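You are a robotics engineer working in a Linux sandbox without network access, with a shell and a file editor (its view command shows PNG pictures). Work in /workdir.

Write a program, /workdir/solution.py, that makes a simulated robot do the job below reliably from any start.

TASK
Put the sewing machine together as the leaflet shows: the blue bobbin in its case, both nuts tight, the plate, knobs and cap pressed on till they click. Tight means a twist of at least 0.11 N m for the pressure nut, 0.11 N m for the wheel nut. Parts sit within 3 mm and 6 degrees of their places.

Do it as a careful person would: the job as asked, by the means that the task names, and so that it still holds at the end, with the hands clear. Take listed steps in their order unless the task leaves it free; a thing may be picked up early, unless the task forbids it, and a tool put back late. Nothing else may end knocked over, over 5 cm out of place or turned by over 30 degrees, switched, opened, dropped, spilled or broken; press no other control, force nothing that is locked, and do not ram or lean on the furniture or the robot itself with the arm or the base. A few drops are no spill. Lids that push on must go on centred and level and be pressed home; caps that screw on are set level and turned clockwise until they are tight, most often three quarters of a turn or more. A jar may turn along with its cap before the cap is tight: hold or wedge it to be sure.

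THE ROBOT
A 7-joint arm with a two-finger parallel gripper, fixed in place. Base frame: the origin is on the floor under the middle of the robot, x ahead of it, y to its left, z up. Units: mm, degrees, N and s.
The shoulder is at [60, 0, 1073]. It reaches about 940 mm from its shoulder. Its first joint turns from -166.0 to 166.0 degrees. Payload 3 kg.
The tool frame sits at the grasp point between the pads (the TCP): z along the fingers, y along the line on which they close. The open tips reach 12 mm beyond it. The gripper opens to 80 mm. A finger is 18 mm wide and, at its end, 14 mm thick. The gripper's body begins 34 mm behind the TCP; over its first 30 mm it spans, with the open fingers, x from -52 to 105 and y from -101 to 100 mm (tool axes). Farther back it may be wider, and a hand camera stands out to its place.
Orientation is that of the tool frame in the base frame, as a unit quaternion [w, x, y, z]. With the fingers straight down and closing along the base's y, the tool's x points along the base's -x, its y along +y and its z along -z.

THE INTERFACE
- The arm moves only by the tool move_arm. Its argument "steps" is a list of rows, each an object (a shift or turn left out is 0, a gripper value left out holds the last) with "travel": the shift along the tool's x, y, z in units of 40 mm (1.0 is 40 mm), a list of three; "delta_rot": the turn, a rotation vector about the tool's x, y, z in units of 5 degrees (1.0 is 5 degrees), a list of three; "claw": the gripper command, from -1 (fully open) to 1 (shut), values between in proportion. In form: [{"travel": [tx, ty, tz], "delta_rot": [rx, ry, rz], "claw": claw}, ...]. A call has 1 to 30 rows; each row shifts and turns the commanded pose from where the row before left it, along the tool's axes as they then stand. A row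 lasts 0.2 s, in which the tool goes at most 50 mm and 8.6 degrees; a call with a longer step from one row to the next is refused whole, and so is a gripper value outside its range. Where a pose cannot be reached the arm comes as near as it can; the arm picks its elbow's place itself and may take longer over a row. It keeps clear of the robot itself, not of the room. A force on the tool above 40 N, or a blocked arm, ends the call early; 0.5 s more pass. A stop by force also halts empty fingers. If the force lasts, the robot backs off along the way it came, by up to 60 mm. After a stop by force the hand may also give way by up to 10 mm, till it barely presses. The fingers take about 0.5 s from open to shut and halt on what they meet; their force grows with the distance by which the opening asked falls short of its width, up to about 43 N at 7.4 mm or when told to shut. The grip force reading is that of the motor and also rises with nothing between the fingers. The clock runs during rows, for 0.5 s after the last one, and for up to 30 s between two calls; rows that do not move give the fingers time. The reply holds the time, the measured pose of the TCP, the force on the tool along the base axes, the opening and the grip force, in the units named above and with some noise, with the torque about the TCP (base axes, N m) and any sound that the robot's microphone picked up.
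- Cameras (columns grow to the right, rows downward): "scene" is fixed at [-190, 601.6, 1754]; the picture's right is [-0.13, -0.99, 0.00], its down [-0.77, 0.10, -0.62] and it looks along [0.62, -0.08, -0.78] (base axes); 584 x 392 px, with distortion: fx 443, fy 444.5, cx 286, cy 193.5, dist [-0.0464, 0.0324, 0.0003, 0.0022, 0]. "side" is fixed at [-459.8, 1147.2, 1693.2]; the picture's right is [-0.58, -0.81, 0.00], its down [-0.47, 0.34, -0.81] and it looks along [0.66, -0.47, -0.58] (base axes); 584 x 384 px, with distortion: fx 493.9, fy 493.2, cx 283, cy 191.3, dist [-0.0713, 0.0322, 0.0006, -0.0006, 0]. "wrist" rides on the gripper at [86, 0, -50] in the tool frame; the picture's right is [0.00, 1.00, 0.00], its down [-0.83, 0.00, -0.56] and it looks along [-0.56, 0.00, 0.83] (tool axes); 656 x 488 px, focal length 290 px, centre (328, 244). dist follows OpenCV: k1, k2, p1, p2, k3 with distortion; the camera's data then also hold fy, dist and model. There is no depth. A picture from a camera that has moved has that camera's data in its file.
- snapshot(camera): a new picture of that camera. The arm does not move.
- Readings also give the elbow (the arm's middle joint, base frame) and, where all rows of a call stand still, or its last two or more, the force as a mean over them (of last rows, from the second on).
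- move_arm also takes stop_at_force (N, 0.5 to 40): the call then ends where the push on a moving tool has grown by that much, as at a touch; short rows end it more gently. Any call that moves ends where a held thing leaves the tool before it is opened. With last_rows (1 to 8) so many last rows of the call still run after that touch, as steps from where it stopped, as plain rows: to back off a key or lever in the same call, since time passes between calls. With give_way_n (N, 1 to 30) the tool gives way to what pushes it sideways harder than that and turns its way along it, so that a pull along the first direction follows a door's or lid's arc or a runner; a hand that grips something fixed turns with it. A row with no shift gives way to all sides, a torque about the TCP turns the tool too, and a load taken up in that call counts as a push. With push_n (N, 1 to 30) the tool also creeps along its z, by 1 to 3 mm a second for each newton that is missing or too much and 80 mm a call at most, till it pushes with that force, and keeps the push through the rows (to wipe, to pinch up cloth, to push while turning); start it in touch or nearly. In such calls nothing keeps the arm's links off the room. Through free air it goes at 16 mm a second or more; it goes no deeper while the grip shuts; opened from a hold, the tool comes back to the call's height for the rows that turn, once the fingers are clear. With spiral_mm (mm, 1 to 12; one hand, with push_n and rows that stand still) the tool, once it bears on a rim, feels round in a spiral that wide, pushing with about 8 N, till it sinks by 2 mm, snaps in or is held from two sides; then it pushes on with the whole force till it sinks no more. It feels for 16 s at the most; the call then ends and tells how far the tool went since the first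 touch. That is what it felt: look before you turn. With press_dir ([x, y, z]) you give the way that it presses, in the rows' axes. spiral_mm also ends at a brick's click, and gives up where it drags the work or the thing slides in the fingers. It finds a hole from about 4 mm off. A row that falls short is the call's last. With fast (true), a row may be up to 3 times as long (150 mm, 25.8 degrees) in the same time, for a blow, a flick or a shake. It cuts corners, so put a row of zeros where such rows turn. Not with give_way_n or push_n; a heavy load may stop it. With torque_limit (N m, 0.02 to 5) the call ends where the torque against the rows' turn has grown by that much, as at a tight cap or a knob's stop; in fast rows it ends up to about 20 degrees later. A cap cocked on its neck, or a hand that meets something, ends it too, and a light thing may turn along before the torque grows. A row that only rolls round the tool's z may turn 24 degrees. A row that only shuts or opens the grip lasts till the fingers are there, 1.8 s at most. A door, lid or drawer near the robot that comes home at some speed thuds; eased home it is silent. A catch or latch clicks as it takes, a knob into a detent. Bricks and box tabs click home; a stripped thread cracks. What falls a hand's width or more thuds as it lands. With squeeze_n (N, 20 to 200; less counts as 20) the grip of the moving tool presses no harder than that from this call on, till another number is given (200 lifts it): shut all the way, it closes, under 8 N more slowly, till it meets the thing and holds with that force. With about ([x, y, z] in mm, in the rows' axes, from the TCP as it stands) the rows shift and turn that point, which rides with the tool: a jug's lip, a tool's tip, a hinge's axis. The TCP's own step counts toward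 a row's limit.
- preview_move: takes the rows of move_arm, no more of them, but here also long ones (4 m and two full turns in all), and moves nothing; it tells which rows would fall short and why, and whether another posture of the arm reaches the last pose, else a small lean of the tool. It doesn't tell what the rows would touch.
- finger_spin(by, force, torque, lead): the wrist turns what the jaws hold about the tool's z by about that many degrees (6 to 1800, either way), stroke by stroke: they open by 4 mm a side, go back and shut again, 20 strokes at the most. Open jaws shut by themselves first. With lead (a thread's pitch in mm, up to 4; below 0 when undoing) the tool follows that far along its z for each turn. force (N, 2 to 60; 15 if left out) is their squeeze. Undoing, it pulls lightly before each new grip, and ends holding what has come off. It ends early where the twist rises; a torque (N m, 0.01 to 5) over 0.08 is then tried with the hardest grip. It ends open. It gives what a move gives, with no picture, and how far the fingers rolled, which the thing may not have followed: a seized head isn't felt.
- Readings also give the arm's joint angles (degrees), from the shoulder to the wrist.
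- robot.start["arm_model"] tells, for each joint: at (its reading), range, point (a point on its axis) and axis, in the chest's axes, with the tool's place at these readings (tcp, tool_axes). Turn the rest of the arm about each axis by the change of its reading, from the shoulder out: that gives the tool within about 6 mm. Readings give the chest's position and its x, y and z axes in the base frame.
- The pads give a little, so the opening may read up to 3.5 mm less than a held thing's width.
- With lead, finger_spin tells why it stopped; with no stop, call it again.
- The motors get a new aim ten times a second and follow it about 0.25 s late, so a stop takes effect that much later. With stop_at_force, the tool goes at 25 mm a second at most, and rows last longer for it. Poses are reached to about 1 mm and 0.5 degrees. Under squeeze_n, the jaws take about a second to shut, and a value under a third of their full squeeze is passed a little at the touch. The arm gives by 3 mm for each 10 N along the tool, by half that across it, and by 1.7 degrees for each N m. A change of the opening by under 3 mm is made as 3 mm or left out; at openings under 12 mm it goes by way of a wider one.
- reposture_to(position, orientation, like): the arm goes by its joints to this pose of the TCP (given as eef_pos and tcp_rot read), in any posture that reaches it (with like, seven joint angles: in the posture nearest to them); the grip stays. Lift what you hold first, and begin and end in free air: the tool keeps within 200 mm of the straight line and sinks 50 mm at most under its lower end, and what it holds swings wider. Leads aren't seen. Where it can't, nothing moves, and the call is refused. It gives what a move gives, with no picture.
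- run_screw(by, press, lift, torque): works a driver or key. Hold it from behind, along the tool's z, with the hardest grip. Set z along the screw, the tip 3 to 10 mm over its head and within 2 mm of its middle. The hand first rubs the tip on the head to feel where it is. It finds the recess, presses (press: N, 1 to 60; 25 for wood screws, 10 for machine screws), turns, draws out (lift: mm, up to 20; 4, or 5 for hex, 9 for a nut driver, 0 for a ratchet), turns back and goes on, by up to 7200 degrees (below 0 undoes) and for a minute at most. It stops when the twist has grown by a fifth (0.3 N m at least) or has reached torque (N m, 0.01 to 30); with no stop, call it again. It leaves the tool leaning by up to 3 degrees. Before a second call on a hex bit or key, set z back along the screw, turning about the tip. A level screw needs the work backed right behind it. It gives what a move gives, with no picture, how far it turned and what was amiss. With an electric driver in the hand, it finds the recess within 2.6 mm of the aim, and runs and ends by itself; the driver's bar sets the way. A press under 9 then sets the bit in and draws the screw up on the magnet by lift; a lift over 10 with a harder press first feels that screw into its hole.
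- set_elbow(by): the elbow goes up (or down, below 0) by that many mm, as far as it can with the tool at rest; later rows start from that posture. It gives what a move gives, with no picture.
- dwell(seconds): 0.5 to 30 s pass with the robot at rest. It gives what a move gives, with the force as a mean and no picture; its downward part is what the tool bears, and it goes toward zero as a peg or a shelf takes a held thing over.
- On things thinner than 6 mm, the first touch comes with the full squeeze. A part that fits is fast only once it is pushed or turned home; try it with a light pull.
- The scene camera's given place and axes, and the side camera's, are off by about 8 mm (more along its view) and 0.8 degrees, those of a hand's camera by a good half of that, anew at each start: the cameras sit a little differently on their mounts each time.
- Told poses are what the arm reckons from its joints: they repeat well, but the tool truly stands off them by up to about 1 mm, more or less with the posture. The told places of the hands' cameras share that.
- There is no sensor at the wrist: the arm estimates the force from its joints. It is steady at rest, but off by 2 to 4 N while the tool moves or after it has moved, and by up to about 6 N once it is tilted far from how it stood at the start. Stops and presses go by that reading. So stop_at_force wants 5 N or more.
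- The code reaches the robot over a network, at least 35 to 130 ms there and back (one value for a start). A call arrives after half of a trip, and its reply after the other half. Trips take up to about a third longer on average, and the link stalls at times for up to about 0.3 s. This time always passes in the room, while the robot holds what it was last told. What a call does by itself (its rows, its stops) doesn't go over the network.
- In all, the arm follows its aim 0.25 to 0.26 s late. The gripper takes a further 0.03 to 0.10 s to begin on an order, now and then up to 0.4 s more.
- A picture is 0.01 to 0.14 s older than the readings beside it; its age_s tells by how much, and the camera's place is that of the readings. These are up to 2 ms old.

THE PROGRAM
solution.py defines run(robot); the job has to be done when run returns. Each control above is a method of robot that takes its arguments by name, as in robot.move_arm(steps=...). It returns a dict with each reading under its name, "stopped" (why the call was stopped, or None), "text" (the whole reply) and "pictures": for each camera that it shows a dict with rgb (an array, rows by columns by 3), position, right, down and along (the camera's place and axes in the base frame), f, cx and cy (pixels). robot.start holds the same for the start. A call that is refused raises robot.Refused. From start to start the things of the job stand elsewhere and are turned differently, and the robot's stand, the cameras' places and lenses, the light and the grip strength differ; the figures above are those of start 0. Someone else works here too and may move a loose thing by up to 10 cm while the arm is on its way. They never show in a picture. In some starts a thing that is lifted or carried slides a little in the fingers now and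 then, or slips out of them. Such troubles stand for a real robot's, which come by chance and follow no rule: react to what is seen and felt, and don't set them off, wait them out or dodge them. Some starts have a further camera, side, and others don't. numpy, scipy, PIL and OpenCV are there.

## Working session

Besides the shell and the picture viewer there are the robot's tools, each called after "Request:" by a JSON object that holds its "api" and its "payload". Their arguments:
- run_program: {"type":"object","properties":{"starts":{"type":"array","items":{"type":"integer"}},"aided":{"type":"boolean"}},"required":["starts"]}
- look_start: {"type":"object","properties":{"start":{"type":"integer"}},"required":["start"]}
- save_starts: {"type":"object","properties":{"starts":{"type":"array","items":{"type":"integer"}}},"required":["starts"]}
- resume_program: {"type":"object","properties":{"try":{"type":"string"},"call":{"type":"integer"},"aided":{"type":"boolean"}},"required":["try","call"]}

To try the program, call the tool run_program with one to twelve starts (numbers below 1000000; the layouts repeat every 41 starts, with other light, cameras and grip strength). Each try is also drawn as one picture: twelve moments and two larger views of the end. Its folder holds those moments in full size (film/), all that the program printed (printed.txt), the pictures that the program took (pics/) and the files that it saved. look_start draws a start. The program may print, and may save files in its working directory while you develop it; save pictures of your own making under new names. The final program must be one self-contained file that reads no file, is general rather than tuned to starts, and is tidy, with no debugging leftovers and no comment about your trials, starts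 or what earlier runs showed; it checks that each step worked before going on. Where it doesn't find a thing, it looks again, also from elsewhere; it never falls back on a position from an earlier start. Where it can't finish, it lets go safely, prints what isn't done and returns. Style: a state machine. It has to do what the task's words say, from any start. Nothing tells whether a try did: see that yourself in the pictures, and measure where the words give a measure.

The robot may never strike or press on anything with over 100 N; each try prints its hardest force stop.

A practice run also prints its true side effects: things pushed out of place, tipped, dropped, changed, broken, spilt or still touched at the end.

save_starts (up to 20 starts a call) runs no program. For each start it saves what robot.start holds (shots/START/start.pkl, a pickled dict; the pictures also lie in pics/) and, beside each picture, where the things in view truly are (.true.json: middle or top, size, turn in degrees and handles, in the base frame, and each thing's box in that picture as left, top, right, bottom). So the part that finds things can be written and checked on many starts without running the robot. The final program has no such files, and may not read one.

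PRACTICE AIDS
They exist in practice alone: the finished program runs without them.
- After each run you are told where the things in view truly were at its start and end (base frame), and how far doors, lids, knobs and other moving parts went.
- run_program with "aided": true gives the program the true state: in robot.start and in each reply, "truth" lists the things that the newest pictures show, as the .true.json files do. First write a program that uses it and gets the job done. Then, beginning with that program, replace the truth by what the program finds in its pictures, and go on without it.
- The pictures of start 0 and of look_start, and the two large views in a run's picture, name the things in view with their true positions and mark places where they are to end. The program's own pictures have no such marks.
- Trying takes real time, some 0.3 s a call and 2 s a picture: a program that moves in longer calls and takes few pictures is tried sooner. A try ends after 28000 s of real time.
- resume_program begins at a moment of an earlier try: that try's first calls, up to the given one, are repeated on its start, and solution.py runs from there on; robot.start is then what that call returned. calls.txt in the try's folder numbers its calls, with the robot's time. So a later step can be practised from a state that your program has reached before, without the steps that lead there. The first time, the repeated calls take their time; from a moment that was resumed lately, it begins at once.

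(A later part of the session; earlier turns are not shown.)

```bash
cd /workdir; cat src/e_view.py src/f_machine.py src/g_outline.py
```

```text
# ---------------------------------------------------------------- pictures

def told_pose(picture):
    return pose(picture["position"], square(np.column_stack([picture[k] for k in ("right", "down", "along")])))


class View:
    """A picture, and the pose of the camera that took it."""

    def __init__(self, picture, tcp=None, opening=80.0):
        self.rgb = picture["rgb"].astype(np.float32)
        self.focal = np.array([picture["f"], picture.get("fy", picture["f"])])
        self.centre = np.array([picture["cx"], picture["cy"]], float)
        self.bend = np.array(picture.get("dist", np.zeros(5)), float)
        self.told = self.pose = told_pose(picture)
        self.tcp = tcp
        self.opening = opening
        self.tool = None

    @property
    def eye(self):
        return self.pose[:3, 3]

    def project(self, points):
        local = (np.asarray(points, float) - self.eye) @ self.pose[:3, :3]
        flat = local[..., :2] / np.maximum(local[..., 2:], 1e-3)
        if self.bend.any():
            square_radius = np.minimum((flat ** 2).sum(-1, keepdims=True), 1)
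            flat = flat * (1 + square_radius * (self.bend[0] + square_radius * self.bend[1]))
        return np.clip(flat * self.focal + self.centre, -1e4, 1e4)

    def on_level(self, pixel, z):
        """Where the ray through a pixel meets the level z, or None."""
        flat = (np.asarray(pixel) - self.centre) / self.focal
        ray = self.pose[:3, :3] @ (*flat / (1 + self.bend[0] * flat @ flat), 1)
        reach = (z - self.eye[2]) / ray[2]
        return self.eye + ray * reach if 0 < reach < 2500 else None

    def shows(self, points, margin=2):
        pixels = self.project(points)
        return ((pixels > margin) & (pixels < np.array(self.rgb.shape[1::-1]) - 1 - margin)).all(-1)

    def sees(self, points, solids=()):
        """Whether the points are in the picture, and hidden neither by the fingers nor by the solids."""
        seen = self.shows(points)
        for solid in (*solids, *finger_solids(self.tool, self.opening)):
            seen &= ~solid.hides(self.eye, points)
        return seen

    @cached_property
    def slopes(self):
        """The colour gradients' products xx, xy and yy at each pixel."""
        soft = cv2.GaussianBlur(np.sqrt(self.rgb + 8) * 22, (0, 0), 0.6)
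        dx, dy = (cv2.Scharr(soft, cv2.CV_32F, *order, scale=1 / 32) for order in ((1, 0), (0, 1)))
        return np.dstack([(dx * dx).sum(2), (dx * dy).sum(2), (dy * dy).sum(2)])

    def read(self, points, image=None):
        """The colours, or the values of a map of the picture, that are seen at the points."""
        return sample(self.rgb if image is None else image, self.project(points))


def finger_solids(tool, opening):
    spans = ((9.5, 7.5, 2, 11), (11, 13, -15, 8), (12, 22, -31, 10))
    return [Solid(tool @ pose((0, side * (opening / 2 + thick - 0.5), z)), (wide, thick, long))
            for side in (-1, 1) for wide, thick, z, long in spans]


def sample(image, pixels):
    flat = pixels.reshape(-1, 2).astype(np.float32)
    rows = np.vstack([flat, np.zeros((256 - len(flat) % 256, 2), np.float32)]).reshape(-1, 256, 2)
    values = cv2.remap(image, rows, None, cv2.INTER_LINEAR).reshape((-1,) + image.shape[2:])
    return values[:len(flat)].reshape(pixels.shape[:-1] + image.shape[2:])


def level_grid(x0, x1, y0, y1, z, step):
    x, y = np.meshgrid(np.arange(x0, x1 + step / 2, step), np.arange(y0, y1 + step / 2, step))
    return np.stack([x, y, np.full(x.shape, float(z))], -1)


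def summit(before, at, after):
    """Where a parabola through three values has its top, from the middle one."""
    return (before - after) / (2 * np.minimum(before - 2 * at + after, -1e-9))


class Lens:
    """How the wrist camera sits on the hand; `error` is what has been found to differ from the told values."""

    def __init__(self, picture, tool):
        self.mount = inv(tool) @ told_pose(picture)
        self.error = np.zeros(9)

    def in_tool(self, error=None):
        error = self.error if error is None else error
        return self.mount @ pose(error[:3]) @ turn(error[3:6])

    def settle(self, view, origin, error=None):
        """Give a view its pose, and that of the tool, in the frame `origin`."""
        error = self.error if error is None else error
        axes = turn(error[6:])[:3, :3] @ view.told[:3, :3] @ self.mount[:3, :3].T
        view.tool = inv(origin) @ pose(view.tcp, axes)
        view.pose = view.tool @ self.in_tool(error)
        return view

    def tool_for(self, eye, target, up):
        """The tool pose from which the camera looks at a target."""
        ahead = unit(np.subtract(target, eye))
        return aimed(eye, ahead, np.cross(ahead, up)) @ inv(self.in_tool())


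# ---------------------------------------------------------------- finding the machine

TABLE_HEIGHT = 730.0
FELT = np.array([24, 0, 227.7])
DIAMONDS = lattice(-107.4 + 15.2 * np.arange(19), (-67, 67), (55.2,))
PAD_CORNERS = lattice((9,), (-49.2, 49.2), (9.45,))
GOLD_SPOTS = lattice(np.linspace(-100, 165, 12), (-70, 70), (55,))
BLACK_SPOTS = np.vstack([lattice(np.linspace(-175, 175, 9), (-45, 45), (55,)),
                         lattice((-80, -10, 50, 90, 140), (0,), (195,)), lattice((-180, -135), (-75, 75), (55,))])
WOOD_SPOTS = np.vstack([lattice(np.linspace(-190, 190, 10), (-96, 96), (27,)),
                        lattice((-201, 201), (-70, -25, 25, 70), (27,))])
TABLE_SPOTS = np.vstack([lattice(np.linspace(-200, 200, 9), (-125, 125), (0,)),
                         lattice((-230, 230), (-80, -25, 25, 80), (0,))])


def felt_places(view, z):
    """The red patches of about the size of the felt under the reel pin."""
    r, g, b = np.moveaxis(cv2.GaussianBlur(view.rgb, (0, 0), 0.8), 2, 0)
    red = (r - g > 0.13 * r + 6) & (b > 0.8 * g) & (r > b + 8)
    count, _, stats, middles = cv2.connectedComponentsWithStats(red.astype(np.uint8))
    for k in range(1, count):
        place = view.on_level(middles[k], z)
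        if place is not None and stats[k, 4] >= 6:
            if 12 < max(stats[k, 2:4]) * norm(place - view.eye) / view.focal[0] < 60:
                yield place


def spot_machine(view, shoulder):
    """How well a view (in the base frame) shows the machine with its front to the robot, and its rough pose."""
    r, g, b = np.moveaxis(cv2.GaussianBlur(view.rgb, (0, 0), 1), 2, 0)
    light = (r + g + b) / 3 + 12
    looks = ((GOLD_SPOTS, ((r + g) / 2 - b) / light * 4 * (r > 0.98 * g)),
             (BLACK_SPOTS, (105 - light) / 35 * (np.abs(g - r) < 14)),
             (WOOD_SPOTS, (r - g) / light * 7), (TABLE_SPOTS, (g - r) / light * 9 * (light > 60)))
    looks = [(spots, np.clip(image, 0, 1)) for spots, image in looks]
    turns = np.array([turn(Z * yaw) @ pose(-FELT) for yaw in range(-180, 180, 2)])
    best = 0.0, None
    for felt in felt_places(view, TABLE_HEIGHT + FELT[2]):
        frames = pose(felt) @ turns
        score = (((shoulder - frames[:, :3, 3]) * frames[:, :3, 1]).sum(1) < -250).astype(float)
        for spots, image in looks:
            points = spots @ frames[:, :3, :3].transpose(0, 2, 1) + frames[:, None, :3, 3]
            score *= (view.read(points, image).mean(1) + 0.03) ** 0.25
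        if score.max() > best[0]:
            best = score.max(), frames[score.argmax()]
    return best


def diamonds_in(view, lost):
    """Which gold diamonds a view shows, and at which pixels, if the machine is lost "far", "near" or not at all."""
    grid = level_grid(-160, 220, -120, 120, 55.2, 0.5)
    stamp = level_grid(-7, 7, -6, 6, 0, 0.5)
    stamp = cv2.GaussianBlur((np.abs(stamp) @ (1 / 5.5, 1 / 4, 0) < 1).astype(np.float32), (0, 0), 1.6)
    match = cv2.matchTemplate(view.read(grid, view.rgb[..., 0] - view.rgb[..., 2]), stamp, cv2.TM_CCOEFF_NORMED)
    corner = grid[12, 14]
    cells = (DIAMONDS - corner)[:, :2] * 2
    if lost:
        felts = [place for place in felt_places(view, FELT[2]) if norm(place - FELT) < 35]
        felt = min(felts, key=lambda place: norm(place - FELT), default=FELT) if lost == "far" else FELT
        turned = np.array([carry(turn(Z * yaw), DIAMONDS - FELT) + felt for yaw in np.arange(-5, 5.1, 0.25)])
        shifts = lattice(np.arange(-6, 6.1), np.arange(-10, 10.1), (0,))
        guesses = ((turned[:, None] + shifts[None, :, None] - corner)[..., :2] * 2).reshape(-1, len(DIAMONDS), 2)
        cells = guesses[(sample(np.maximum(match, 0), guesses) ** 3).sum(1).argmax()]
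    found, places = [], []
    for k, (i, j) in enumerate(np.round(cells).astype(int)):
        patch = match[max(j - 6, 0):j + 7, max(i - 6, 0):i + 7]
        if patch.shape != (13, 13):
            continue
        v, u = np.unravel_index(patch.argmax(), patch.shape)
        if patch[v, u] > 0.8 and 0 < u < 12 and 0 < v < 12:
            cell = i + u - 6 + summit(*patch[v, u - 1:u + 2]), j + v - 6 + summit(*patch[v - 1:v + 2, u]), 0
            place = corner + np.array(cell) / 2
            if view.shows(place + lattice((-7, 7), (-6, 6), (0,))).all():
                found.append(k)
                places.append(place)
    return np.array(found, int), view.project(np.reshape(places, (-1, 3)))


def pad_corners_in(views):
    """The pixels at which the views show the outer corners of the open fingers' dark pads."""
    run = np.arange(-5, 5.01, 0.1)
    corners = []
    for corner in PAD_CORNERS:
        outward = Y * np.sign(corner[1])
        for way, aside, offsets in ((outward, Z, np.arange(-11, -4.0)), (Z, outward, np.arange(-6, -2.0))):
            points = corner + run[:, None] * way + offsets[:, None, None] * aside
            light = np.median([view.read(carry(view.tool, points)) for view in views], 0).mean((0, 2))
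            rise = np.gradient(light)
            weight = np.maximum(rise - rise.max() / 2, 0)
            corner = corner + way * (weight @ run) / (weight.sum() + 1e-9)
        corners.append(corner)
    return views[0].project(carry(views[0].tool, corners))


def calibrate(views, lens, origin):
    """Fit the camera's mount, and the machine's pose that it gives, to the diamonds and the open fingers."""
    def moved(x):
        return origin @ pose(x[9:12]) @ turn(Z * x[12])

    def misfit(x):
        misses = [lens.settle(view, moved(x), x[:9]).project(DIAMONDS[which]) - pixels for view, which, pixels in seen]
        if corners is not None:
            misses += 10 * [seen[0][0].project(carry(seen[0][0].tool, PAD_CORNERS)) - corners]
        return np.concatenate([np.concatenate(misses).ravel(), x[:9] / np.repeat((5, 0.5, 0.1), 3) * 0.6])

    x = np.concatenate([lens.error, np.zeros(4)])
    for lost in ("far", None):
        seen = [(view, *diamonds_in(lens.settle(view, moved(x), x[:9]), lost)) for view in views]
        seen = [sight for sight in seen if len(sight[1]) >= 5]
        if len(seen) <= len(views) // 2:
            raise Trouble("the pattern on the machine's bed is not seen")
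        corners = None if lost or len(seen) < 3 else pad_corners_in(views)
        fit = least_squares(misfit, x, loss="soft_l1", f_scale=0.3)
        x = fit.x
    if np.quantile(np.abs(fit.fun[:-9]), 0.8) > 0.7:
        raise Trouble("the pictures of the machine do not agree")
    lens.error = x[:9]
    for view in views:
        lens.settle(view, moved(x))
    return moved(x)


def machine_in(view):
    """The machine's pose by one view, in the frame in which it was last at the origin; None if it is not there."""
    which, pixels = diamonds_in(view, lost="near")
    if len(which) < 10:
        return None

    def frame(x):
        return pose((x[0], x[1], 0)) @ turn(Z * x[2])

    fit = least_squares(lambda x: (view.project(carry(frame(x), DIAMONDS[which])) - pixels).ravel(), np.zeros(3),
                        loss="soft_l1", f_scale=0.3)
    return frame(fit.x) if np.quantile(np.abs(fit.fun), 0.8) < 0.7 else None

# ---------------------------------------------------------------- fitting a part's outline

# Circles as radius, height and the side from which they are seen; then the flank's radius and heights.
RINGS = {
    "bobbin case": ([(17.2, 15.7, "all"), (12.8, 16, "all"), (17.4, 1.5, "near")], (17.5, 2, 15)),
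    "wound bobbin": ([(10.5, 11.4, "all"), (3, 11.5, "all"), (9.8, 0.8, "near")], (9.8, 1, 8)),
    "presser spring": ([(6.4, 19.2, "far"), (6.4, 0.8, "near")], (6.4, 1, 19)),
    "pressure nut": ([(11.4, 13.1, "far"), (10.6, 14, "near"), (3.3, 13.3, "all"), (11.4, 1, "near")], (11.4, 1, 13)),
    "stitch knob": ([(18.8, 20.2, "all"), (17.2, 22, "all")], (18.8, 1, 20)),
    "tension knob": ([(13.8, 18.2, "all"), (12.2, 20, "all")], (13.8, 1, 18)),
    "hand wheel": ([(43, 14, "all"), (16.2, 35.5, "all"), (6.3, 35.5, "all")], (16.2, 16, 35)),
    "wheel nut": ([(15.8, 15.2, "all"), (14, 17, "all")], (15.8, 1, 15)),
    "empty bobbin": ([(10.5, 11.4, "all"), (3, 11.5, "all"), (10.5, 0.3, "near")], None),
    "thread reel": ([(15.5, 43.8, "all"), (3.3, 44, "all"), (14.4, 2, "near")], (14.4, 3, 38)),
    "reel cap": ([(12.9, 13.2, "all"), (11.2, 15, "all"), (12.9, 0.5, "near")], (12.9, 1, 13)),
}


def outline(part, eye):
    """Points on the edges that an eye sees of a part, and the edges' directions, all in the part's frame."""
    if part is PLATE:
        t = np.linspace(-0.85, 0.85, 14)
        runs = [(lattice(30 * t, (-28, 28), (2.5,)), X), (lattice((-30, 30), 28 * t, (2.5,)), Y),
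                (lattice((-4.5, 4.5), 13 * t[::2], (16,)), Y), (lattice(4.5 * t[::4], (-13, 13), (16,)), X)]
    else:
        rings, flank = RINGS[part.name]
        runs = []
        for radius, z, side in rings:
            angle = np.linspace(0, 2 * np.pi, int(20 + 2.5 * radius), endpoint=False)
            out = np.column_stack([np.cos(angle), np.sin(angle), 0 * angle])
            facing = out @ eye - radius
            out = out[{"all": np.full(len(out), True), "near": facing > 10, "far": facing < 20}[side]]
            runs.append((out * radius + Z * z, np.cross(Z, out)))
        away = norm(eye[:2])
        if flank and away > 2.5 * flank[0]:
            for side in (-1, 1):
                out = carry(turn(Z * side * np.degrees(np.arccos(flank[0] / away))), eye * (1, 1, 0)) / away
                runs.append((out * flank[0] + lattice((0,), (0,), np.arange(flank[1], flank[2], 2.0)), Z))
    return np.vstack([points for points, _ in runs]), np.vstack([points * 0 + along for points, along in runs])


def edge_scores(view, points, directions, frames):
    """For each frame, how well edges in the picture run along the outline, from 0 to 1."""
    axes, places = frames[:, :3, :3].transpose(0, 2, 1), frames[:, None, :3, 3]
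    pixels = view.project(points @ axes + places)
    tx, ty = np.moveaxis(unit(view.project((points + directions * 0.2) @ axes + places) - pixels + 1e-9), -1, 0)
    xx, xy, yy = np.moveaxis(sample(view.slopes, pixels), -1, 0)
    along = tx * tx * xx + 2 * tx * ty * xy + ty * ty * yy
    across = np.sqrt(np.maximum(xx + yy - 3 * along, 0))
    return (across / (across + 14)).mean(1)


def fit_outline(views, part, T, freedom, solids=(), step=1.0):
    """The pose near T at which a part's outline fits the views best, and how well.

    `freedom` tells how far to search along and about the part's x, y and z.
    """
    freedom = np.array(freedom, float)
    steps = np.where(freedom > 0, step * np.repeat((1, 50 / max(part.radius, 14)), 3), 0)
    spans = [np.arange(-(far // by), far // by + 1) * by if by else (0.0,) for far, by in zip(freedom, steps)]
    best, score = np.zeros(6), 0.0
    for _ in range(4):
        changes = best + lattice(*spans)
        frames = np.tile(np.eye(4), (len(changes), 1, 1))
        frames[:, :3, 3] = changes[:, :3]
        frames[:, :3, :3] = Rotation.from_rotvec(changes[:, 3:], degrees=True).as_matrix()
        frames, middle = T @ frames, T @ pose(best[:3]) @ turn(best[3:])
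        scores, weight = np.zeros(len(frames)), 1e-9
        for view in views:
            points, directions = outline(part, carry(inv(middle), view.eye))
            seen = view.sees(carry(middle, points), solids)
            if seen.sum() >= 12:
                chunks = np.array_split(frames, len(frames) // 2000 + 1)
                scores += seen.sum() * np.concatenate([edge_scores(view, points[seen], directions[seen], c) for c in chunks])
                weight += seen.sum()
        if not scores.any():
            return T, 0.0
        best, score = changes[scores.argmax()], scores.max() / weight
        steps = steps / 2.5
        spans = [np.arange(-2, 3) * by if by else (0.0,) for by in steps]
    return T @ pose(best[:3]) @ turn(best[3:]), score
```

```bash
cd /workdir; cat src/h_finder.py src/i_plan.py
```

```text
# ---------------------------------------------------------------- finding the loose parts

# Radius and height at which the top is read; the top's and the flank's redness, blueness and
# lightness, as logarithms against those of the table.
COLOURS = {
    "bobbin case": (15, 16, (0.12, 0.10, -0.62), (0.00, 0.01, -1.28)),
    "wound bobbin": (6.5, 11.5, (0.15, 0.08, 0.05), (-0.15, 0.38, -1.30)),
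    "cover plate": (21, 3, (0.14, 0.09, 0.03), None),
    "presser spring": (5.5, 19, (0.08, 0.07, -0.35), (0.04, 0.05, -0.75)),
    "pressure nut": (7, 14, (0.36, -0.75, -0.04), (0.19, -0.72, -0.80)),
    "stitch knob": (12, 22, (0.21, -0.02, 0.26), (0.13, -0.08, -0.43)),
    "tension knob": (9, 20, (0.90, 0.07, -0.73), (0.62, -0.03, -1.33)),
    "hand wheel": (30, 12, (0.17, 0.09, -1.38), None),
    "wheel nut": (10, 17, (0.15, 0.06, -0.12), (0.01, 0.00, -0.35)),
    "empty bobbin": (6.5, 11.5, (0.14, 0.09, 0.05), (0.11, 0.08, -0.37)),
    "thread reel": (9.5, 44, (0.19, 0.05, 0.33), (-0.28, 0.57, -0.98)),
    "reel cap": (8, 15, (0.18, 0.06, 0.28), (0.12, 0.02, -0.29)),
}
CIRCLE = np.array([carry(turn(Z * angle), X) for angle in range(0, 360, 15)])
SCREENS = MACHINE + [LEAFLET_BOARD]


def tones(rgb):
    r, g, b = np.moveaxis(np.log(rgb + 10), -1, 0)
    return np.stack([r - g, b - g, g], -1)


def open_table(points):
    """Whether the points lie over the part of the table on which loose things can stand."""
    inside = (np.abs(points[..., 0]) < 570) & (np.abs(points[..., 1]) < -TABLE_FRONT - 3)
    return inside & (MACHINE[0].distance(points) > 5) & (LEAFLET_BOARD.distance(points) > 0)


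@lru_cache(maxsize=16)
def against_table(view):
    """The picture's tones less those of the table in it, or None if it shows no table."""
    points = level_grid(-570, 570, TABLE_FRONT, -TABLE_FRONT, 0, 15).reshape(-1, 3)
    points = points[open_table(points) & view.sees(points, SCREENS)]
    image = tones(cv2.GaussianBlur(view.rgb, (0, 0), 0.7))
    return image - np.median(view.read(points, image), 0) if len(points) > 20 else None


def oddness(views, points, screens):
    """How unlike the table the points look in the view where they do least: about 1 on a thing, NaN if unseen."""
    least = np.full(len(points), np.nan)
    for view in views:
        if against_table(view) is not None:
            asked = np.flatnonzero(view.shows(points) & ~(least < 0.5))
            seen = asked[view.sees(points[asked], screens)]
            odd = norm(view.read(points[seen], against_table(view)) / (0.09, 0.09, 0.7), axis=-1)
            least[seen] = np.fmin(least[seen], odd)
    return least


def blobs(views, screens):
    """The middle and the radius of each thing that the views show on the table."""
    points = level_grid(-570, 570, TABLE_FRONT, -TABLE_FRONT, 6, 2)
    table = open_table(points)
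    odd = np.zeros(table.shape, np.float32)
    odd[table] = np.nan_to_num(oddness(views, points[table], screens))
    found = cv2.GaussianBlur(np.minimum(odd, 1.5), (0, 0), 1) > 0.75
    depth = cv2.GaussianBlur(cv2.distanceTransform(found.astype(np.uint8), cv2.DIST_L2, 5), (0, 0), 0.6) * 2
    things = []
    while depth.max() > 2.2 and len(things) < 30:
        cell = np.unravel_index(depth.argmax(), depth.shape)
        things.append((points[cell] * (1, 1, 0), depth[cell]))
        depth[norm(points - points[cell], axis=-1) < 1.4 * depth[cell] + 9] = 0
    return things


def colour_misfit(views, part, T, screens):
    """How unlike the part the colours at this pose are; up to about 1 for the part itself."""
    radius, height, top, flank = COLOURS[part.name]
    readings = [], []
    for view in views:
        near = CIRCLE[CIRCLE @ unit(carry(inv(T), view.eye)) > 0.3]
        rings = CIRCLE * radius + Z * height, near * part.radius * 0.93 + Z * part.height * 0.4
        for reading, ring in zip(readings, rings):
            points = carry(T, ring)
            points = points[view.sees(points, screens)]
            if against_table(view) is not None and len(points) > 3:
                reading.append(np.median(view.read(points, against_table(view)), 0))
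    misses = [(np.median(reading, 0) - wanted) / (np.abs(wanted) * (0.3, 0.3, 0) + (0.07, 0.07, 0.5))
              for reading, wanted in zip(readings, (top, flank)) if reading and wanted]
    return float(np.mean(norm(misses, axis=1))) if misses else 9.0


def examine(views, part, T, reach, screens):
    """The pose within `reach` of T at which the part stands best, and how sure that is."""
    spin = (90 if reach > 8 else 8) * (part is PLATE)
    T, score = fit_outline(views, part, T, (reach, reach, 0, 0, 0, spin), screens, step=1.5 if reach > 5 else 1)
    return T, score / (1 + (colour_misfit(views, part, T, screens) / 2) ** 2)


def find_parts(views, parts, screens):
    """The poses of those of the parts that the views show standing on the table."""
    things = blobs(views, screens)
    poses, scores = {}, np.zeros((len(things), len(parts)))
    for i, (middle, radius) in enumerate(things):
        seeing = sorted((view for view in views if view.sees(middle[None] + Z * 8, screens)[0]),
                        key=lambda view: norm(view.eye - middle))[:3]
        for k, part in enumerate(parts):
            if 0.45 * min(part.radius, 28) - 2 < radius < 1.3 * part.radius + 6:
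                poses[i, k], scores[i, k] = examine(seeing, part, pose(middle), 6 + part.height / 4 + part.radius / 6, screens)
    pairs = zip(*linear_sum_assignment(scores ** 2, maximize=True))
    return {parts[k]: poses[i, k] for i, k in pairs if scores[i, k] > 0.3}


# ---------------------------------------------------------------- planning grips

HOVER = 55.0        # over a grip on the table
STANDOFF = 40.0     # from where a part meets the machine
SLACK = 14.0        # by which the fingers open wider than a part
STROKES = (45, 30, 20)  # to either side, of a leaning hand that turns a nut
YAWS = np.arange(0, 360, 15)
ODD_GRIPS = [(lean, tilt) for tilt in (0, 8, -8, 15, -15) for lean in (0, 15, 30, 45, 55)]


@dataclass
class Way:
    """Tool poses to go through; the arm travels to the first one in the posture `joints`."""
    cost: float
    track: np.ndarray
    joints: np.ndarray


@dataclass
class Grip:
    way: Way
    hold: np.ndarray    # the part in the tool's frame
    width: float
    direct: bool        # whether the part can be mounted from this grip


def is_axial(hold):
    """Whether a part is held along the tool's z."""
    return hold[2, 2] < -0.99


class Planner:
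    """Knows where the parts are, and finds ways for the arm among them."""

    def __init__(self, arm):
        self.arm = arm
        self.loose = {}
        self.mounted = []

    def solids(self, but=None, margin=0):
        poses = {**self.loose, **{part: part.seat for part in self.mounted}}
        return [solid for part, T in poses.items() if part is not but for solid in solids_of(part, T, margin)]

    def obstacles(self, but=None):
        return MACHINE + ROOM + self.solids(but)

    def best_way(self, tracks, balls, obstacles, least=3.0, extra=0.0):
        """The easiest of the tracks (tracks x poses) on which the balls keep `least` from the obstacles, or None."""
        tracks = np.array(tracks)
        room = np.min([np.minimum(tool_gap(tools, balls, obstacles), tool_gap(tools, HAND, [TABLE]))
                       for tools in tracks.swapaxes(0, 1)], 0)
        free = np.flatnonzero(room > least)
        if not len(free):
            return None
        index, q, cost = self.arm.kinematics.follow(tracks[free], obstacles + [TABLE])
        if not len(index):
            return None
        index = free[index]
        cost = cost + (np.maximum(15 - room[index], 0) / 6) ** 2 + np.broadcast_to(extra, len(tracks))[index]
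        cost += (np.abs(q - self.arm.joints) * (1, 1, 1, 1, 0.6, 0.6, 0.3)).max(1) / 150
        return Way(cost.min(), tracks[index[cost.argmin()]], q[cost.argmin()])

    def table_way(self, T, hold, width, yaws, obstacles):
        """Down to a part that stands at T, or is to stand there."""
        tracks = [[pose(Z * height) @ T @ turn(Z * yaw) @ inv(hold) for height in (HOVER, 25, 0)] for yaw in yaws]
        return self.best_way(tracks, np.vstack([HAND, fingers(width + SLACK)]), obstacles)

    def seat_way(self, part, hold):
        """Along a part's axis to its seat."""
        stations = [(part.entry + STANDOFF, 0), (part.entry, 0), (part.rest if part.fixing == "drop" else 0, 0)]
        strokes = (0,)
        if part.fixing == "screw" and not is_axial(hold):
            strokes = STROKES
            stations += [(0, share) for share in (-0.5, -1, -0.5, 0, 0.5, 1)]
        yaws = (180,) if part in (CASE, BLUE_BOBBIN, PLATE) else YAWS
        tracks = [[part.seat @ pose(Z * height) @ turn(Z * (yaw + share * stroke)) @ inv(hold) for height, share in stations]
                  for stroke in strokes for yaw in yaws]
        return self.best_way(tracks, HAND, self.obstacles(part), extra=np.repeat(np.arange(len(strokes)) * 1.5, len(yaws)))

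    def direct_grip(self, part, T, obstacles):
        """The best grip from which a part at T can be mounted, or None."""
        best, least = None, np.inf
        for rank, lean in enumerate(part.leans):
            hold = inv(grip_pose(part, lean))
            mount = rank < least and self.seat_way(part, hold)
            way = mount and self.table_way(T, hold, part.width, (0, 180) if part is PLATE else YAWS, obstacles)
            if way and way.cost + mount.cost + rank < least:
                best, least = Grip(way, hold, part.width, True), way.cost + mount.cost + rank
        return best

    def odd_grip(self, part, T, obstacles):
        """A grip by which a part at T can at least be taken to a handier place, or None."""
        yaws = (0, 180) if part is PLATE else YAWS
        takes = [(part.width, 0)] + [(HANDLE_THICKNESS, 90)] * (part is PLATE)
        best, least = None, np.inf
        for rank, (lean, tilt) in enumerate(ODD_GRIPS):
            for width, offset in takes:
                grip = turn(Z * offset) @ grip_pose(part, lean, tilt, odd=True)
                deep = 1.5 + (width + 19) * np.sin(np.radians(abs(tilt))) < part.height - 3
                way = deep and rank / 2 < least and self.table_way(T, inv(grip), width, yaws, obstacles)
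                if way and way.cost + rank / 2 < least:
                    squared = turn(Z * offset) @ grip_pose(part, lean, tilt, squared=True, odd=True)
                    best, least = Grip(way, inv(squared), width, False), way.cost + rank / 2
        return best

    def shut_in_by_wheel(self):
        """The loose parts that will be hard to get at once the wheel is on."""
        wheel = solids_of(WHEEL, WHEEL.seat) + solids_of(WHEEL_NUT, WHEEL_NUT.seat)
        return [part for part, T in self.loose.items() if part is not WHEEL and norm(T[:2, 3] - WHEEL.seat[:2, 3]) < 260
                and not self.direct_grip(part, T, MACHINE + ROOM + wheel)]

    def handy_place(self, part, hold, width):
        """A way to set a held part down where it can be taken for mounting."""
        obstacles = self.obstacles(part)
        later = obstacles + solids_of(WHEEL, WHEEL.seat) * (PARTS.index(part) > PARTS.index(WHEEL))
        spots = lattice(np.arange(-420, 421, 20), np.arange(TABLE_FRONT + 35 + part.radius, 1, 15), (10,))
        room = np.min([solid.distance(spots) for solid in obstacles], 0) - part.radius
        away = norm((spots - self.arm.kinematics.shoulder)[:, :2], axis=1)
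        score = np.where(room > 20, np.minimum(room, 70) - np.abs(away - 500) / 6, -np.inf)
        for _ in range(14):
            if np.isfinite(score.max()):
                spot = spots[score.argmax()] * (1, 1, 0)
                score[norm(spots - spot, axis=1) < 55] = -np.inf
                for yaws in [(yaw, yaw + 180) for yaw in range(0, 180, 30)] if part is PLATE else [YAWS]:
                    way = self.table_way(pose(spot), hold, width, yaws, obstacles)
                    if way and self.direct_grip(part, way.track[-1] @ hold, later):
                        return way
        raise Trouble("there is no free place to set it down")
```

```bash
cd /workdir; cat src/j_job.py
```

```text
# ---------------------------------------------------------------- the job

# Where the camera stands, what it looks at, and which way is up in its picture.
OVERVIEW = (0, -120, 540), (0, -30, 0), (0, -1, 0)
FRONT_LEFT = (-110, -215, 340), (-30, -20, 60), (0, 1, 0)
FRONT_RIGHT = (130, -215, 340), (40, -20, 60), (0, 1, 0)
SURVEY = (
    ((-190, -110, 420), (-170, -30, 0), (-1, -0.3, 0)),
    FRONT_LEFT,
    FRONT_RIGHT,
    ((220, -100, 420), (190, -20, 0), (1, -0.3, 0)),
    ((30, -10, 440), (10, -20, 0), (0, 1, 0)),
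    ((20, -200, 340), (20, -60, 55), (0, -1, 0)),
)
TOUCH = 8.0         # N, clear of the noise in the force reading
PRESS = 33.0        # N, at most, to make a part click
TIGHT = 0.17        # N m, with a margin over what the task asks
SETBACKS = 7        # for one part, before the job is given up
TWIST_STOP = "twist"


class Job:
    """The state machine: each state is a method that returns the next state, or None at the end."""

    def __init__(self, robot):
        self.robot = robot
        self.arm = Arm(robot)
        self.lens = Lens(robot.start["pictures"]["wrist"], self.arm.tool)
        self.plan = Planner(self.arm)
        self.part = None        # the part being worked on
        self.grip = None
        self.hold = None        # its pose in the tool's frame, while it hangs in the fingers
        self.way = None         # to its seat
        self.refuge = None      # a free pose to back off to, while the hand is close to something
        self.setbacks = Counter()

    def run(self):
        state = self.find_machine
        while state:
            try:
                state = state()
            except (Trouble, self.robot.Refused) as trouble:
                state = self.after_setback(trouble)

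    def after_setback(self, trouble):
        print(f"{self.part.name if self.part else 'machine'}: {trouble}")
        self.setbacks[self.part] += 1
        if self.setbacks[self.part] > SETBACKS + 3:
            return self.report
        return self.give_up if self.setbacks[self.part] > SETBACKS else self.back_off

    # ------------------------------------------------------------ senses and small moves

    @property
    def to_do(self):
        return [part for part in PARTS if part not in self.plan.mounted]

    @property
    def screens(self):
        return SCREENS + self.plan.solids(but=self.part)

    def holding(self):
        return self.hold is not None and -4 < self.arm.opening - self.grip.width < 2

    def keep_hold(self):
        if not self.holding():
            raise Trouble("it is not in the fingers")

    def snap(self):
        self.arm.send([{}])
        picture = self.robot.snapshot(camera="wrist")["pictures"]["wrist"]
        return self.lens.settle(View(picture, np.array(self.arm.reading["eef_pos"]), self.arm.opening), self.arm.origin)

    def travel(self, way):
        self.arm.travel(way.track[0], way.joints, self.plan.obstacles() + [TABLE])

    def look(self, eye, target, up):
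        """A view from this outlook, or None if the camera cannot get there."""
        rolls = np.array([0, 20, -20, 45, -45, 90, -90, 180])
        ahead = unit(np.subtract(target, eye))
        tracks = [[self.lens.tool_for(eye, target, carry(turn(ahead * roll), up))] for roll in rolls]
        way = self.plan.best_way(tracks, np.vstack([HAND, fingers(80)]), self.plan.obstacles(), 20, np.abs(rolls) / 12)
        if not way:
            return None
        self.travel(way)
        return self.snap()

    def slide(self, *goals, **options):
        """A move on which nothing should be met."""
        stopped = self.arm.glide(*goals, **options)
        if stopped:
            raise Trouble(f"a move was stopped: {stopped}")

    def feel(self, goal):
        """Move on until something is really touched; one stop by force may be noise."""
        for _ in range(5):
            before = self.arm.tool[:3, 3]
            stopped = self.arm.glide(goal, pace=2, stop_at_force=TOUCH)
            if not stopped or norm(self.arm.tool[:3, 3] - before) < 1.2:
                return

    def height(self):
        """How far the held part is over its seat."""
        return (inv(self.part.seat) @ self.arm.tool @ self.hold)[2, 3]

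    def over_seat(self, height, angle=0.0):
        """The tool pose that has the held part on its axis, that high and turned by that angle."""
        return self.part.seat @ pose((*self.offset, height)) @ turn(Z * (self.yaw + angle)) @ inv(self.hold)

    def let_go(self, room=8):
        self.arm.open_to(self.grip.width + room)
        self.hold = None
        self.arm.load = np.zeros((0, 4))

    def retreat(self):
        if self.refuge is not None:
            self.slide(self.refuge, pace=10)
            self.refuge = None

    def forget_the_moved(self, view):
        """Drop from the map the loose parts whose places the view shows bare."""
        for part, T in list(self.plan.loose.items()):
            points = carry(T, CIRCLE * min(part.radius, 25) * 0.6 + Z * 2)
            odd = oddness([view], points, SCREENS + self.plan.solids(but=part))
            if (odd < 0.5).mean() > 0.7:
                del self.plan.loose[part]

    # ------------------------------------------------------------ states: finding things

    def find_machine(self):
        pictures = self.robot.start["pictures"].values()
        shoulder = carry(self.arm.origin, self.arm.kinematics.shoulder)
        score, origin = max((spot_machine(View(picture), shoulder) for picture in pictures), key=lambda spot: spot[0])
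        if score < 0.4:
            raise Trouble("it is not seen")
        self.arm.work_in(origin)
        return self.survey

    def survey(self):
        views = [self.look(*OVERVIEW)]
        shoulder = carry(self.arm.origin, self.arm.kinematics.shoulder)
        score, origin = spot_machine(self.lens.settle(views[0], np.eye(4)), shoulder)
        if score < 0.4:
            raise Trouble("it is not where it seemed to be")
        self.arm.work_in(calibrate(views, self.lens, origin))
        views += filter(None, (self.look(*outlook) for outlook in SURVEY))
        self.arm.work_in(calibrate(views, self.lens, self.arm.origin))
        self.plan.loose = find_parts(views, self.to_do, SCREENS + self.plan.solids())
        return self.search

    def search(self):
        """Look for the parts that are not on the map, first near the last place of work."""
        near = self.arm.tool[:3, 3] * (1, 1, 0)
        toward = unit((self.arm.kinematics.shoulder - near) * (1, 1, 0))
        outlooks = [(near + carry(turn(Z * angle), toward) * 90 + Z * 330, near, -toward) for angle in (0, 70, -70)]
        for outlook in (*outlooks, *SURVEY, OVERVIEW):
            if len(self.plan.loose) == len(self.to_do):
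                break
            view = self.look(*outlook)
            if view:
                self.forget_the_moved(view)
                missing = [part for part in self.to_do if part not in self.plan.loose]
                self.plan.loose.update(find_parts([view], missing, SCREENS + self.plan.solids(margin=5)))
        return self.choose

    def choose(self):
        """The next part of the leaflet, and the grip to take it by."""
        if not self.to_do:
            return self.finish
        self.part = self.to_do[0]
        if self.part not in self.plan.loose:
            raise Trouble("it is not found")
        for part in self.plan.shut_in_by_wheel() if self.part is WHEEL else ():
            self.grip = self.plan.odd_grip(part, self.plan.loose[part], self.plan.obstacles(part))
            if self.grip and self.setbacks[part] < SETBACKS / 2:
                self.part = part
                return self.approach
        T, obstacles = self.plan.loose[self.part], self.plan.obstacles(self.part)
        self.grip = self.plan.direct_grip(self.part, T, obstacles) or self.plan.odd_grip(self.part, T, obstacles)
        if not self.grip:
            raise Trouble("the hand cannot get at it")
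        return self.approach

    # ------------------------------------------------------------ states: taking a part

    def approach(self):
        self.travel(self.grip.way)
        self.arm.open_to(self.grip.width + SLACK)
        view, expected = self.snap(), self.plan.loose[self.part]
        T, sure = fit_outline([view], self.part, expected, (7, 7, 0, 0, 0, 8 * (self.part is PLATE)), self.screens)
        self.forget_the_moved(view)
        if sure < 0.3 or self.part not in self.plan.loose:
            self.plan.loose.pop(self.part, None)
            raise Trouble("it is no longer where it was")
        self.plan.loose[self.part] = T
        self.grip.way.track = T @ inv(expected) @ self.grip.way.track
        return self.grasp

    def grasp(self):
        self.refuge, above, goal = self.grip.way.track
        self.slide(above, pace=15)
        self.arm.glide(goal, pace=5, stop_at_force=TOUCH + 2)
        if self.arm.tool[2, 3] > goal[2, 3] + 2:
            self.feel(goal)
        if self.arm.tool[2, 3] > goal[2, 3] + 2:
            del self.plan.loose[self.part]
            raise Trouble("the fingers met something on their way down")
        if fit_outline([self.snap()], self.part, self.plan.loose.pop(self.part), (3, 3, 0, 0, 0, 0), self.screens)[1] < 0.27:
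            raise Trouble("it is not between the fingers")
        self.arm.shut()
        self.hold = self.grip.hold
        self.keep_hold()
        self.arm.load = np.array([[*carry(self.hold, Z * self.part.height / 2), np.hypot(self.part.radius, self.part.height / 2)]])
        return self.lift

    def lift(self):
        self.slide(pose(Z * 15) @ self.arm.aim, pace=5)
        self.retreat()
        self.keep_hold()
        return self.bring if self.grip.direct else self.set_down

    def set_down(self):
        """Stand the held part on a free place from which it is easy to take."""
        way = self.plan.handy_place(self.part, self.hold, self.grip.width)
        self.travel(way)
        self.keep_hold()
        self.refuge, above, goal = way.track
        self.slide(between(above, goal, 0.6), pace=10)
        self.feel(pose(Z * -4) @ goal)
        self.keep_hold()
        self.let_go(SLACK)
        self.plan.loose[self.part] = goal @ self.grip.hold
        self.retreat()
        return self.choose

    # ------------------------------------------------------------ states: mounting it

    def bring(self):
        self.way = self.plan.seat_way(self.part, self.hold)
        if not self.way:
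            raise Trouble("the hand cannot bring it to its place")
        self.travel(self.way)
        self.keep_hold()
        self.offset = np.zeros(2)
        self.yaw = turn_of(inv(self.part.seat) @ self.way.track[0] @ self.hold)[2]
        return self.insert

    def insert(self):
        part = self.part
        self.check_hold()
        self.arm.sounds.clear()
        self.refuge = self.over_seat(part.entry + STANDOFF)
        self.slide(self.over_seat(part.entry + 7), pace=12)
        goal = part.rest if part.fixing == "drop" else part.rest - 5
        for attempt in range(3):
            if attempt:
                self.feel_for_hole()
            self.feel(self.over_seat(goal))
            self.keep_hold()
            if self.height() < part.rest + 3:
                return {"click": self.press, "screw": self.screw}.get(part.fixing, self.release)
        raise Trouble(f"it stops {self.height() - part.rest:.0f} mm short")

    def check_hold(self):
        """See how the part sits in the fingers; a picture tells little along its line of sight."""
        view = self.snap()
        expected = view.tool @ self.hold
        T, score = fit_outline([view], self.part, expected, (7, 0, 10, 0, 9, 0), step=1.2)
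        change, sight = inv(expected) @ T, unit(carry(inv(expected), view.eye) - Z * self.part.height / 2)
        shift, doubt = change[:3, 3], 0.3 ** 2 * np.eye(3) + 1.5 ** 2 * np.outer(sight, sight)
        spread = 0.6 ** 2 * np.eye(3)
        if shift @ np.linalg.solve(spread + doubt, shift) > 9:
            down = self.part.seat[2, :3] @ turn(Z * self.yaw)[:3, :3]
            spread = spread + 4 ** 2 * (np.outer(Z, Z) + np.outer(down, down))
        self.seen_hold = self.hold, change, score
        self.hold = self.hold @ pose(spread @ np.linalg.solve(spread + doubt, shift) * (1, 0, 1))

    def feel_for_hole(self):
        along = -self.part.seat[:3, 2] @ self.arm.tool[:3, :3]
        self.arm.send([{}] * 3, push_n=10, spiral_mm=4, press_dir=along.tolist())
        self.arm.aim = self.arm.tool
        self.offset = (inv(self.part.seat) @ self.arm.tool @ self.hold)[:2, 3]

    def clicked(self):
        return [sound for sound in self.arm.sounds if sound in ("snap", "pop")][-1:] == ["snap"]

    def press(self):
        for attempt in range(3):
            if attempt:
                self.slide(self.over_seat(self.height() + 4), pace=2)
                self.feel(self.over_seat(-6))
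                self.feel_for_hole()
            if not self.clicked():
                self.arm.glide(self.over_seat(self.height() - 14), pace=1, stop_at_force=PRESS)
            self.slide(self.over_seat(self.height()), pace=2)
            if self.clicked():
                return self.release
        raise Trouble("it does not click")

    def screw(self):
        return self.spin if is_axial(self.hold) else self.stroke

    def spin(self):
        """Run the nut down with the wrist, till the twist asked for is met twice over."""
        pitch, height, rolled, posture = PITCHES[self.part], self.height(), 0.0, self.arm.joints
        self.slide(self.over_seat(height - 0.7), pace=1)
        poses = [self.over_seat(height * share) for share in (1, 0)]
        self.hold = None
        for _ in range(12):
            reply = self.robot.finger_spin(by=540, force=15, torque=TIGHT, lead=pitch)
            self.arm.note(reply)
            rolled += reply["fingers rolled"]
            self.arm.reposture(between(*poses, min(rolled / 360 * pitch / height, 1)), posture)
            if TWIST_STOP in str(reply["stopped"]) and reply["fingers rolled"] < 12:
                print(f"{self.part.name}: tight after {rolled / 360:.1f} turns")
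                return self.release
        raise Trouble("it does not come tight")

    def stroke(self):
        """Turn the nut by swinging a leaning hand round its axis, till the fingers slip on it under the twist."""
        pitch, height, axis = PITCHES[self.part], self.height() - 0.7, self.part.seat[:3, 2]
        swing = norm(turn_of(inv(self.way.track[2]) @ self.way.track[-1]))
        angle, posture, twists = 0.0, None, []
        self.slide(self.over_seat(height), pace=1)
        for count in range(int((self.part.rest / pitch + 4) * 180 / swing)):
            readings = []
            for end in np.linspace(angle, -swing, 4)[1:]:
                helix = [self.over_seat(max(height + (a - angle) / 360 * pitch, -0.3), a) for a in np.linspace(angle, end, 5)[1:]]
                self.slide(*helix, swing=8)
                height, angle = height + (end - angle) / 360 * pitch, end
                arm = (self.arm.tool[:3, 3] - self.part.seat[:3, 3]) / 1000
                readings.append((self.arm.torque + np.cross(arm, self.arm.force)) @ axis)
            twists.append(np.mean(readings))
            self.twists = twists, readings
            self.arm.open_to(self.part.width + 8)
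            twist = np.mean(twists[-4:]) - np.mean(twists[:15])
            if height < 0 and twist > TIGHT:
                print(f"{self.part.name}: tight at about {twist:.2f} N m")
                return self.release
            self.slide(*[self.over_seat(max(height, -0.3), a) for a in np.linspace(-swing, swing, 13)[1:]], swing=8)
            angle, posture = swing, self.arm.joints if posture is None else posture
            self.arm.reposture(self.over_seat(max(height, -0.3), angle), posture)
            self.arm.shut(24)
            self.keep_hold()
        raise Trouble("it does not come tight")

    def release(self):
        self.let_go(5 if self.part.fixing == "drop" else 8)
        self.refuge = pose(self.part.seat[:3, 2] * (self.part.entry + STANDOFF)) @ self.arm.aim
        self.retreat()
        return self.verify

    def verify(self):
        """See that the part sits in its place, and whether the machine has shifted."""
        part = self.part
        self.plan.mounted.append(part)
        views = [self.snap()]
        self.arm.open_to(60)
        views.append(self.look(*(FRONT_LEFT if part.seat[0, 3] < 50 else FRONT_RIGHT)))
        shift = machine_in(views[-1])
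        if shift is not None and norm(carry(shift, DIAMONDS) - DIAMONDS, axis=1).max() > 1:
            self.plan.loose = {other: inv(shift) @ T for other, T in self.plan.loose.items()}
            self.arm.work_in(self.arm.origin @ shift)
            views = [self.lens.settle(view, self.arm.origin) for view in views]
        self.forget_the_moved(views[-1])
        T, score = fit_outline(views, part, part.seat, (1, 1, 7, 0, 0, 0))
        self.seen_seat = (inv(part.seat) @ T)[:3, 3], score, shift
        if score < 0.3 or abs((inv(part.seat) @ T)[2, 3]) > 3:
            self.plan.mounted.remove(part)
            raise Trouble("it is not seen in its place")
        print(f"{part.name}: in place")
        return self.search

    # ------------------------------------------------------------ states: setbacks and the end

    def back_off(self):
        if self.holding():
            self.retreat()
            return self.set_down
        if self.hold is not None and self.arm.opening > 3:
            self.let_go()
        self.hold, self.arm.load = None, np.zeros((0, 4))
        self.retreat()
        return self.search if self.part else self.find_machine

    def give_up(self):
        return self.report

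    def finish(self):
        self.look(*OVERVIEW)
        return self.report

    def report(self):
        print("Not done: " + ", ".join(part.name for part in self.to_do) if self.to_do else "The machine is put together.")


def run(robot):
    Job(robot).run()
```

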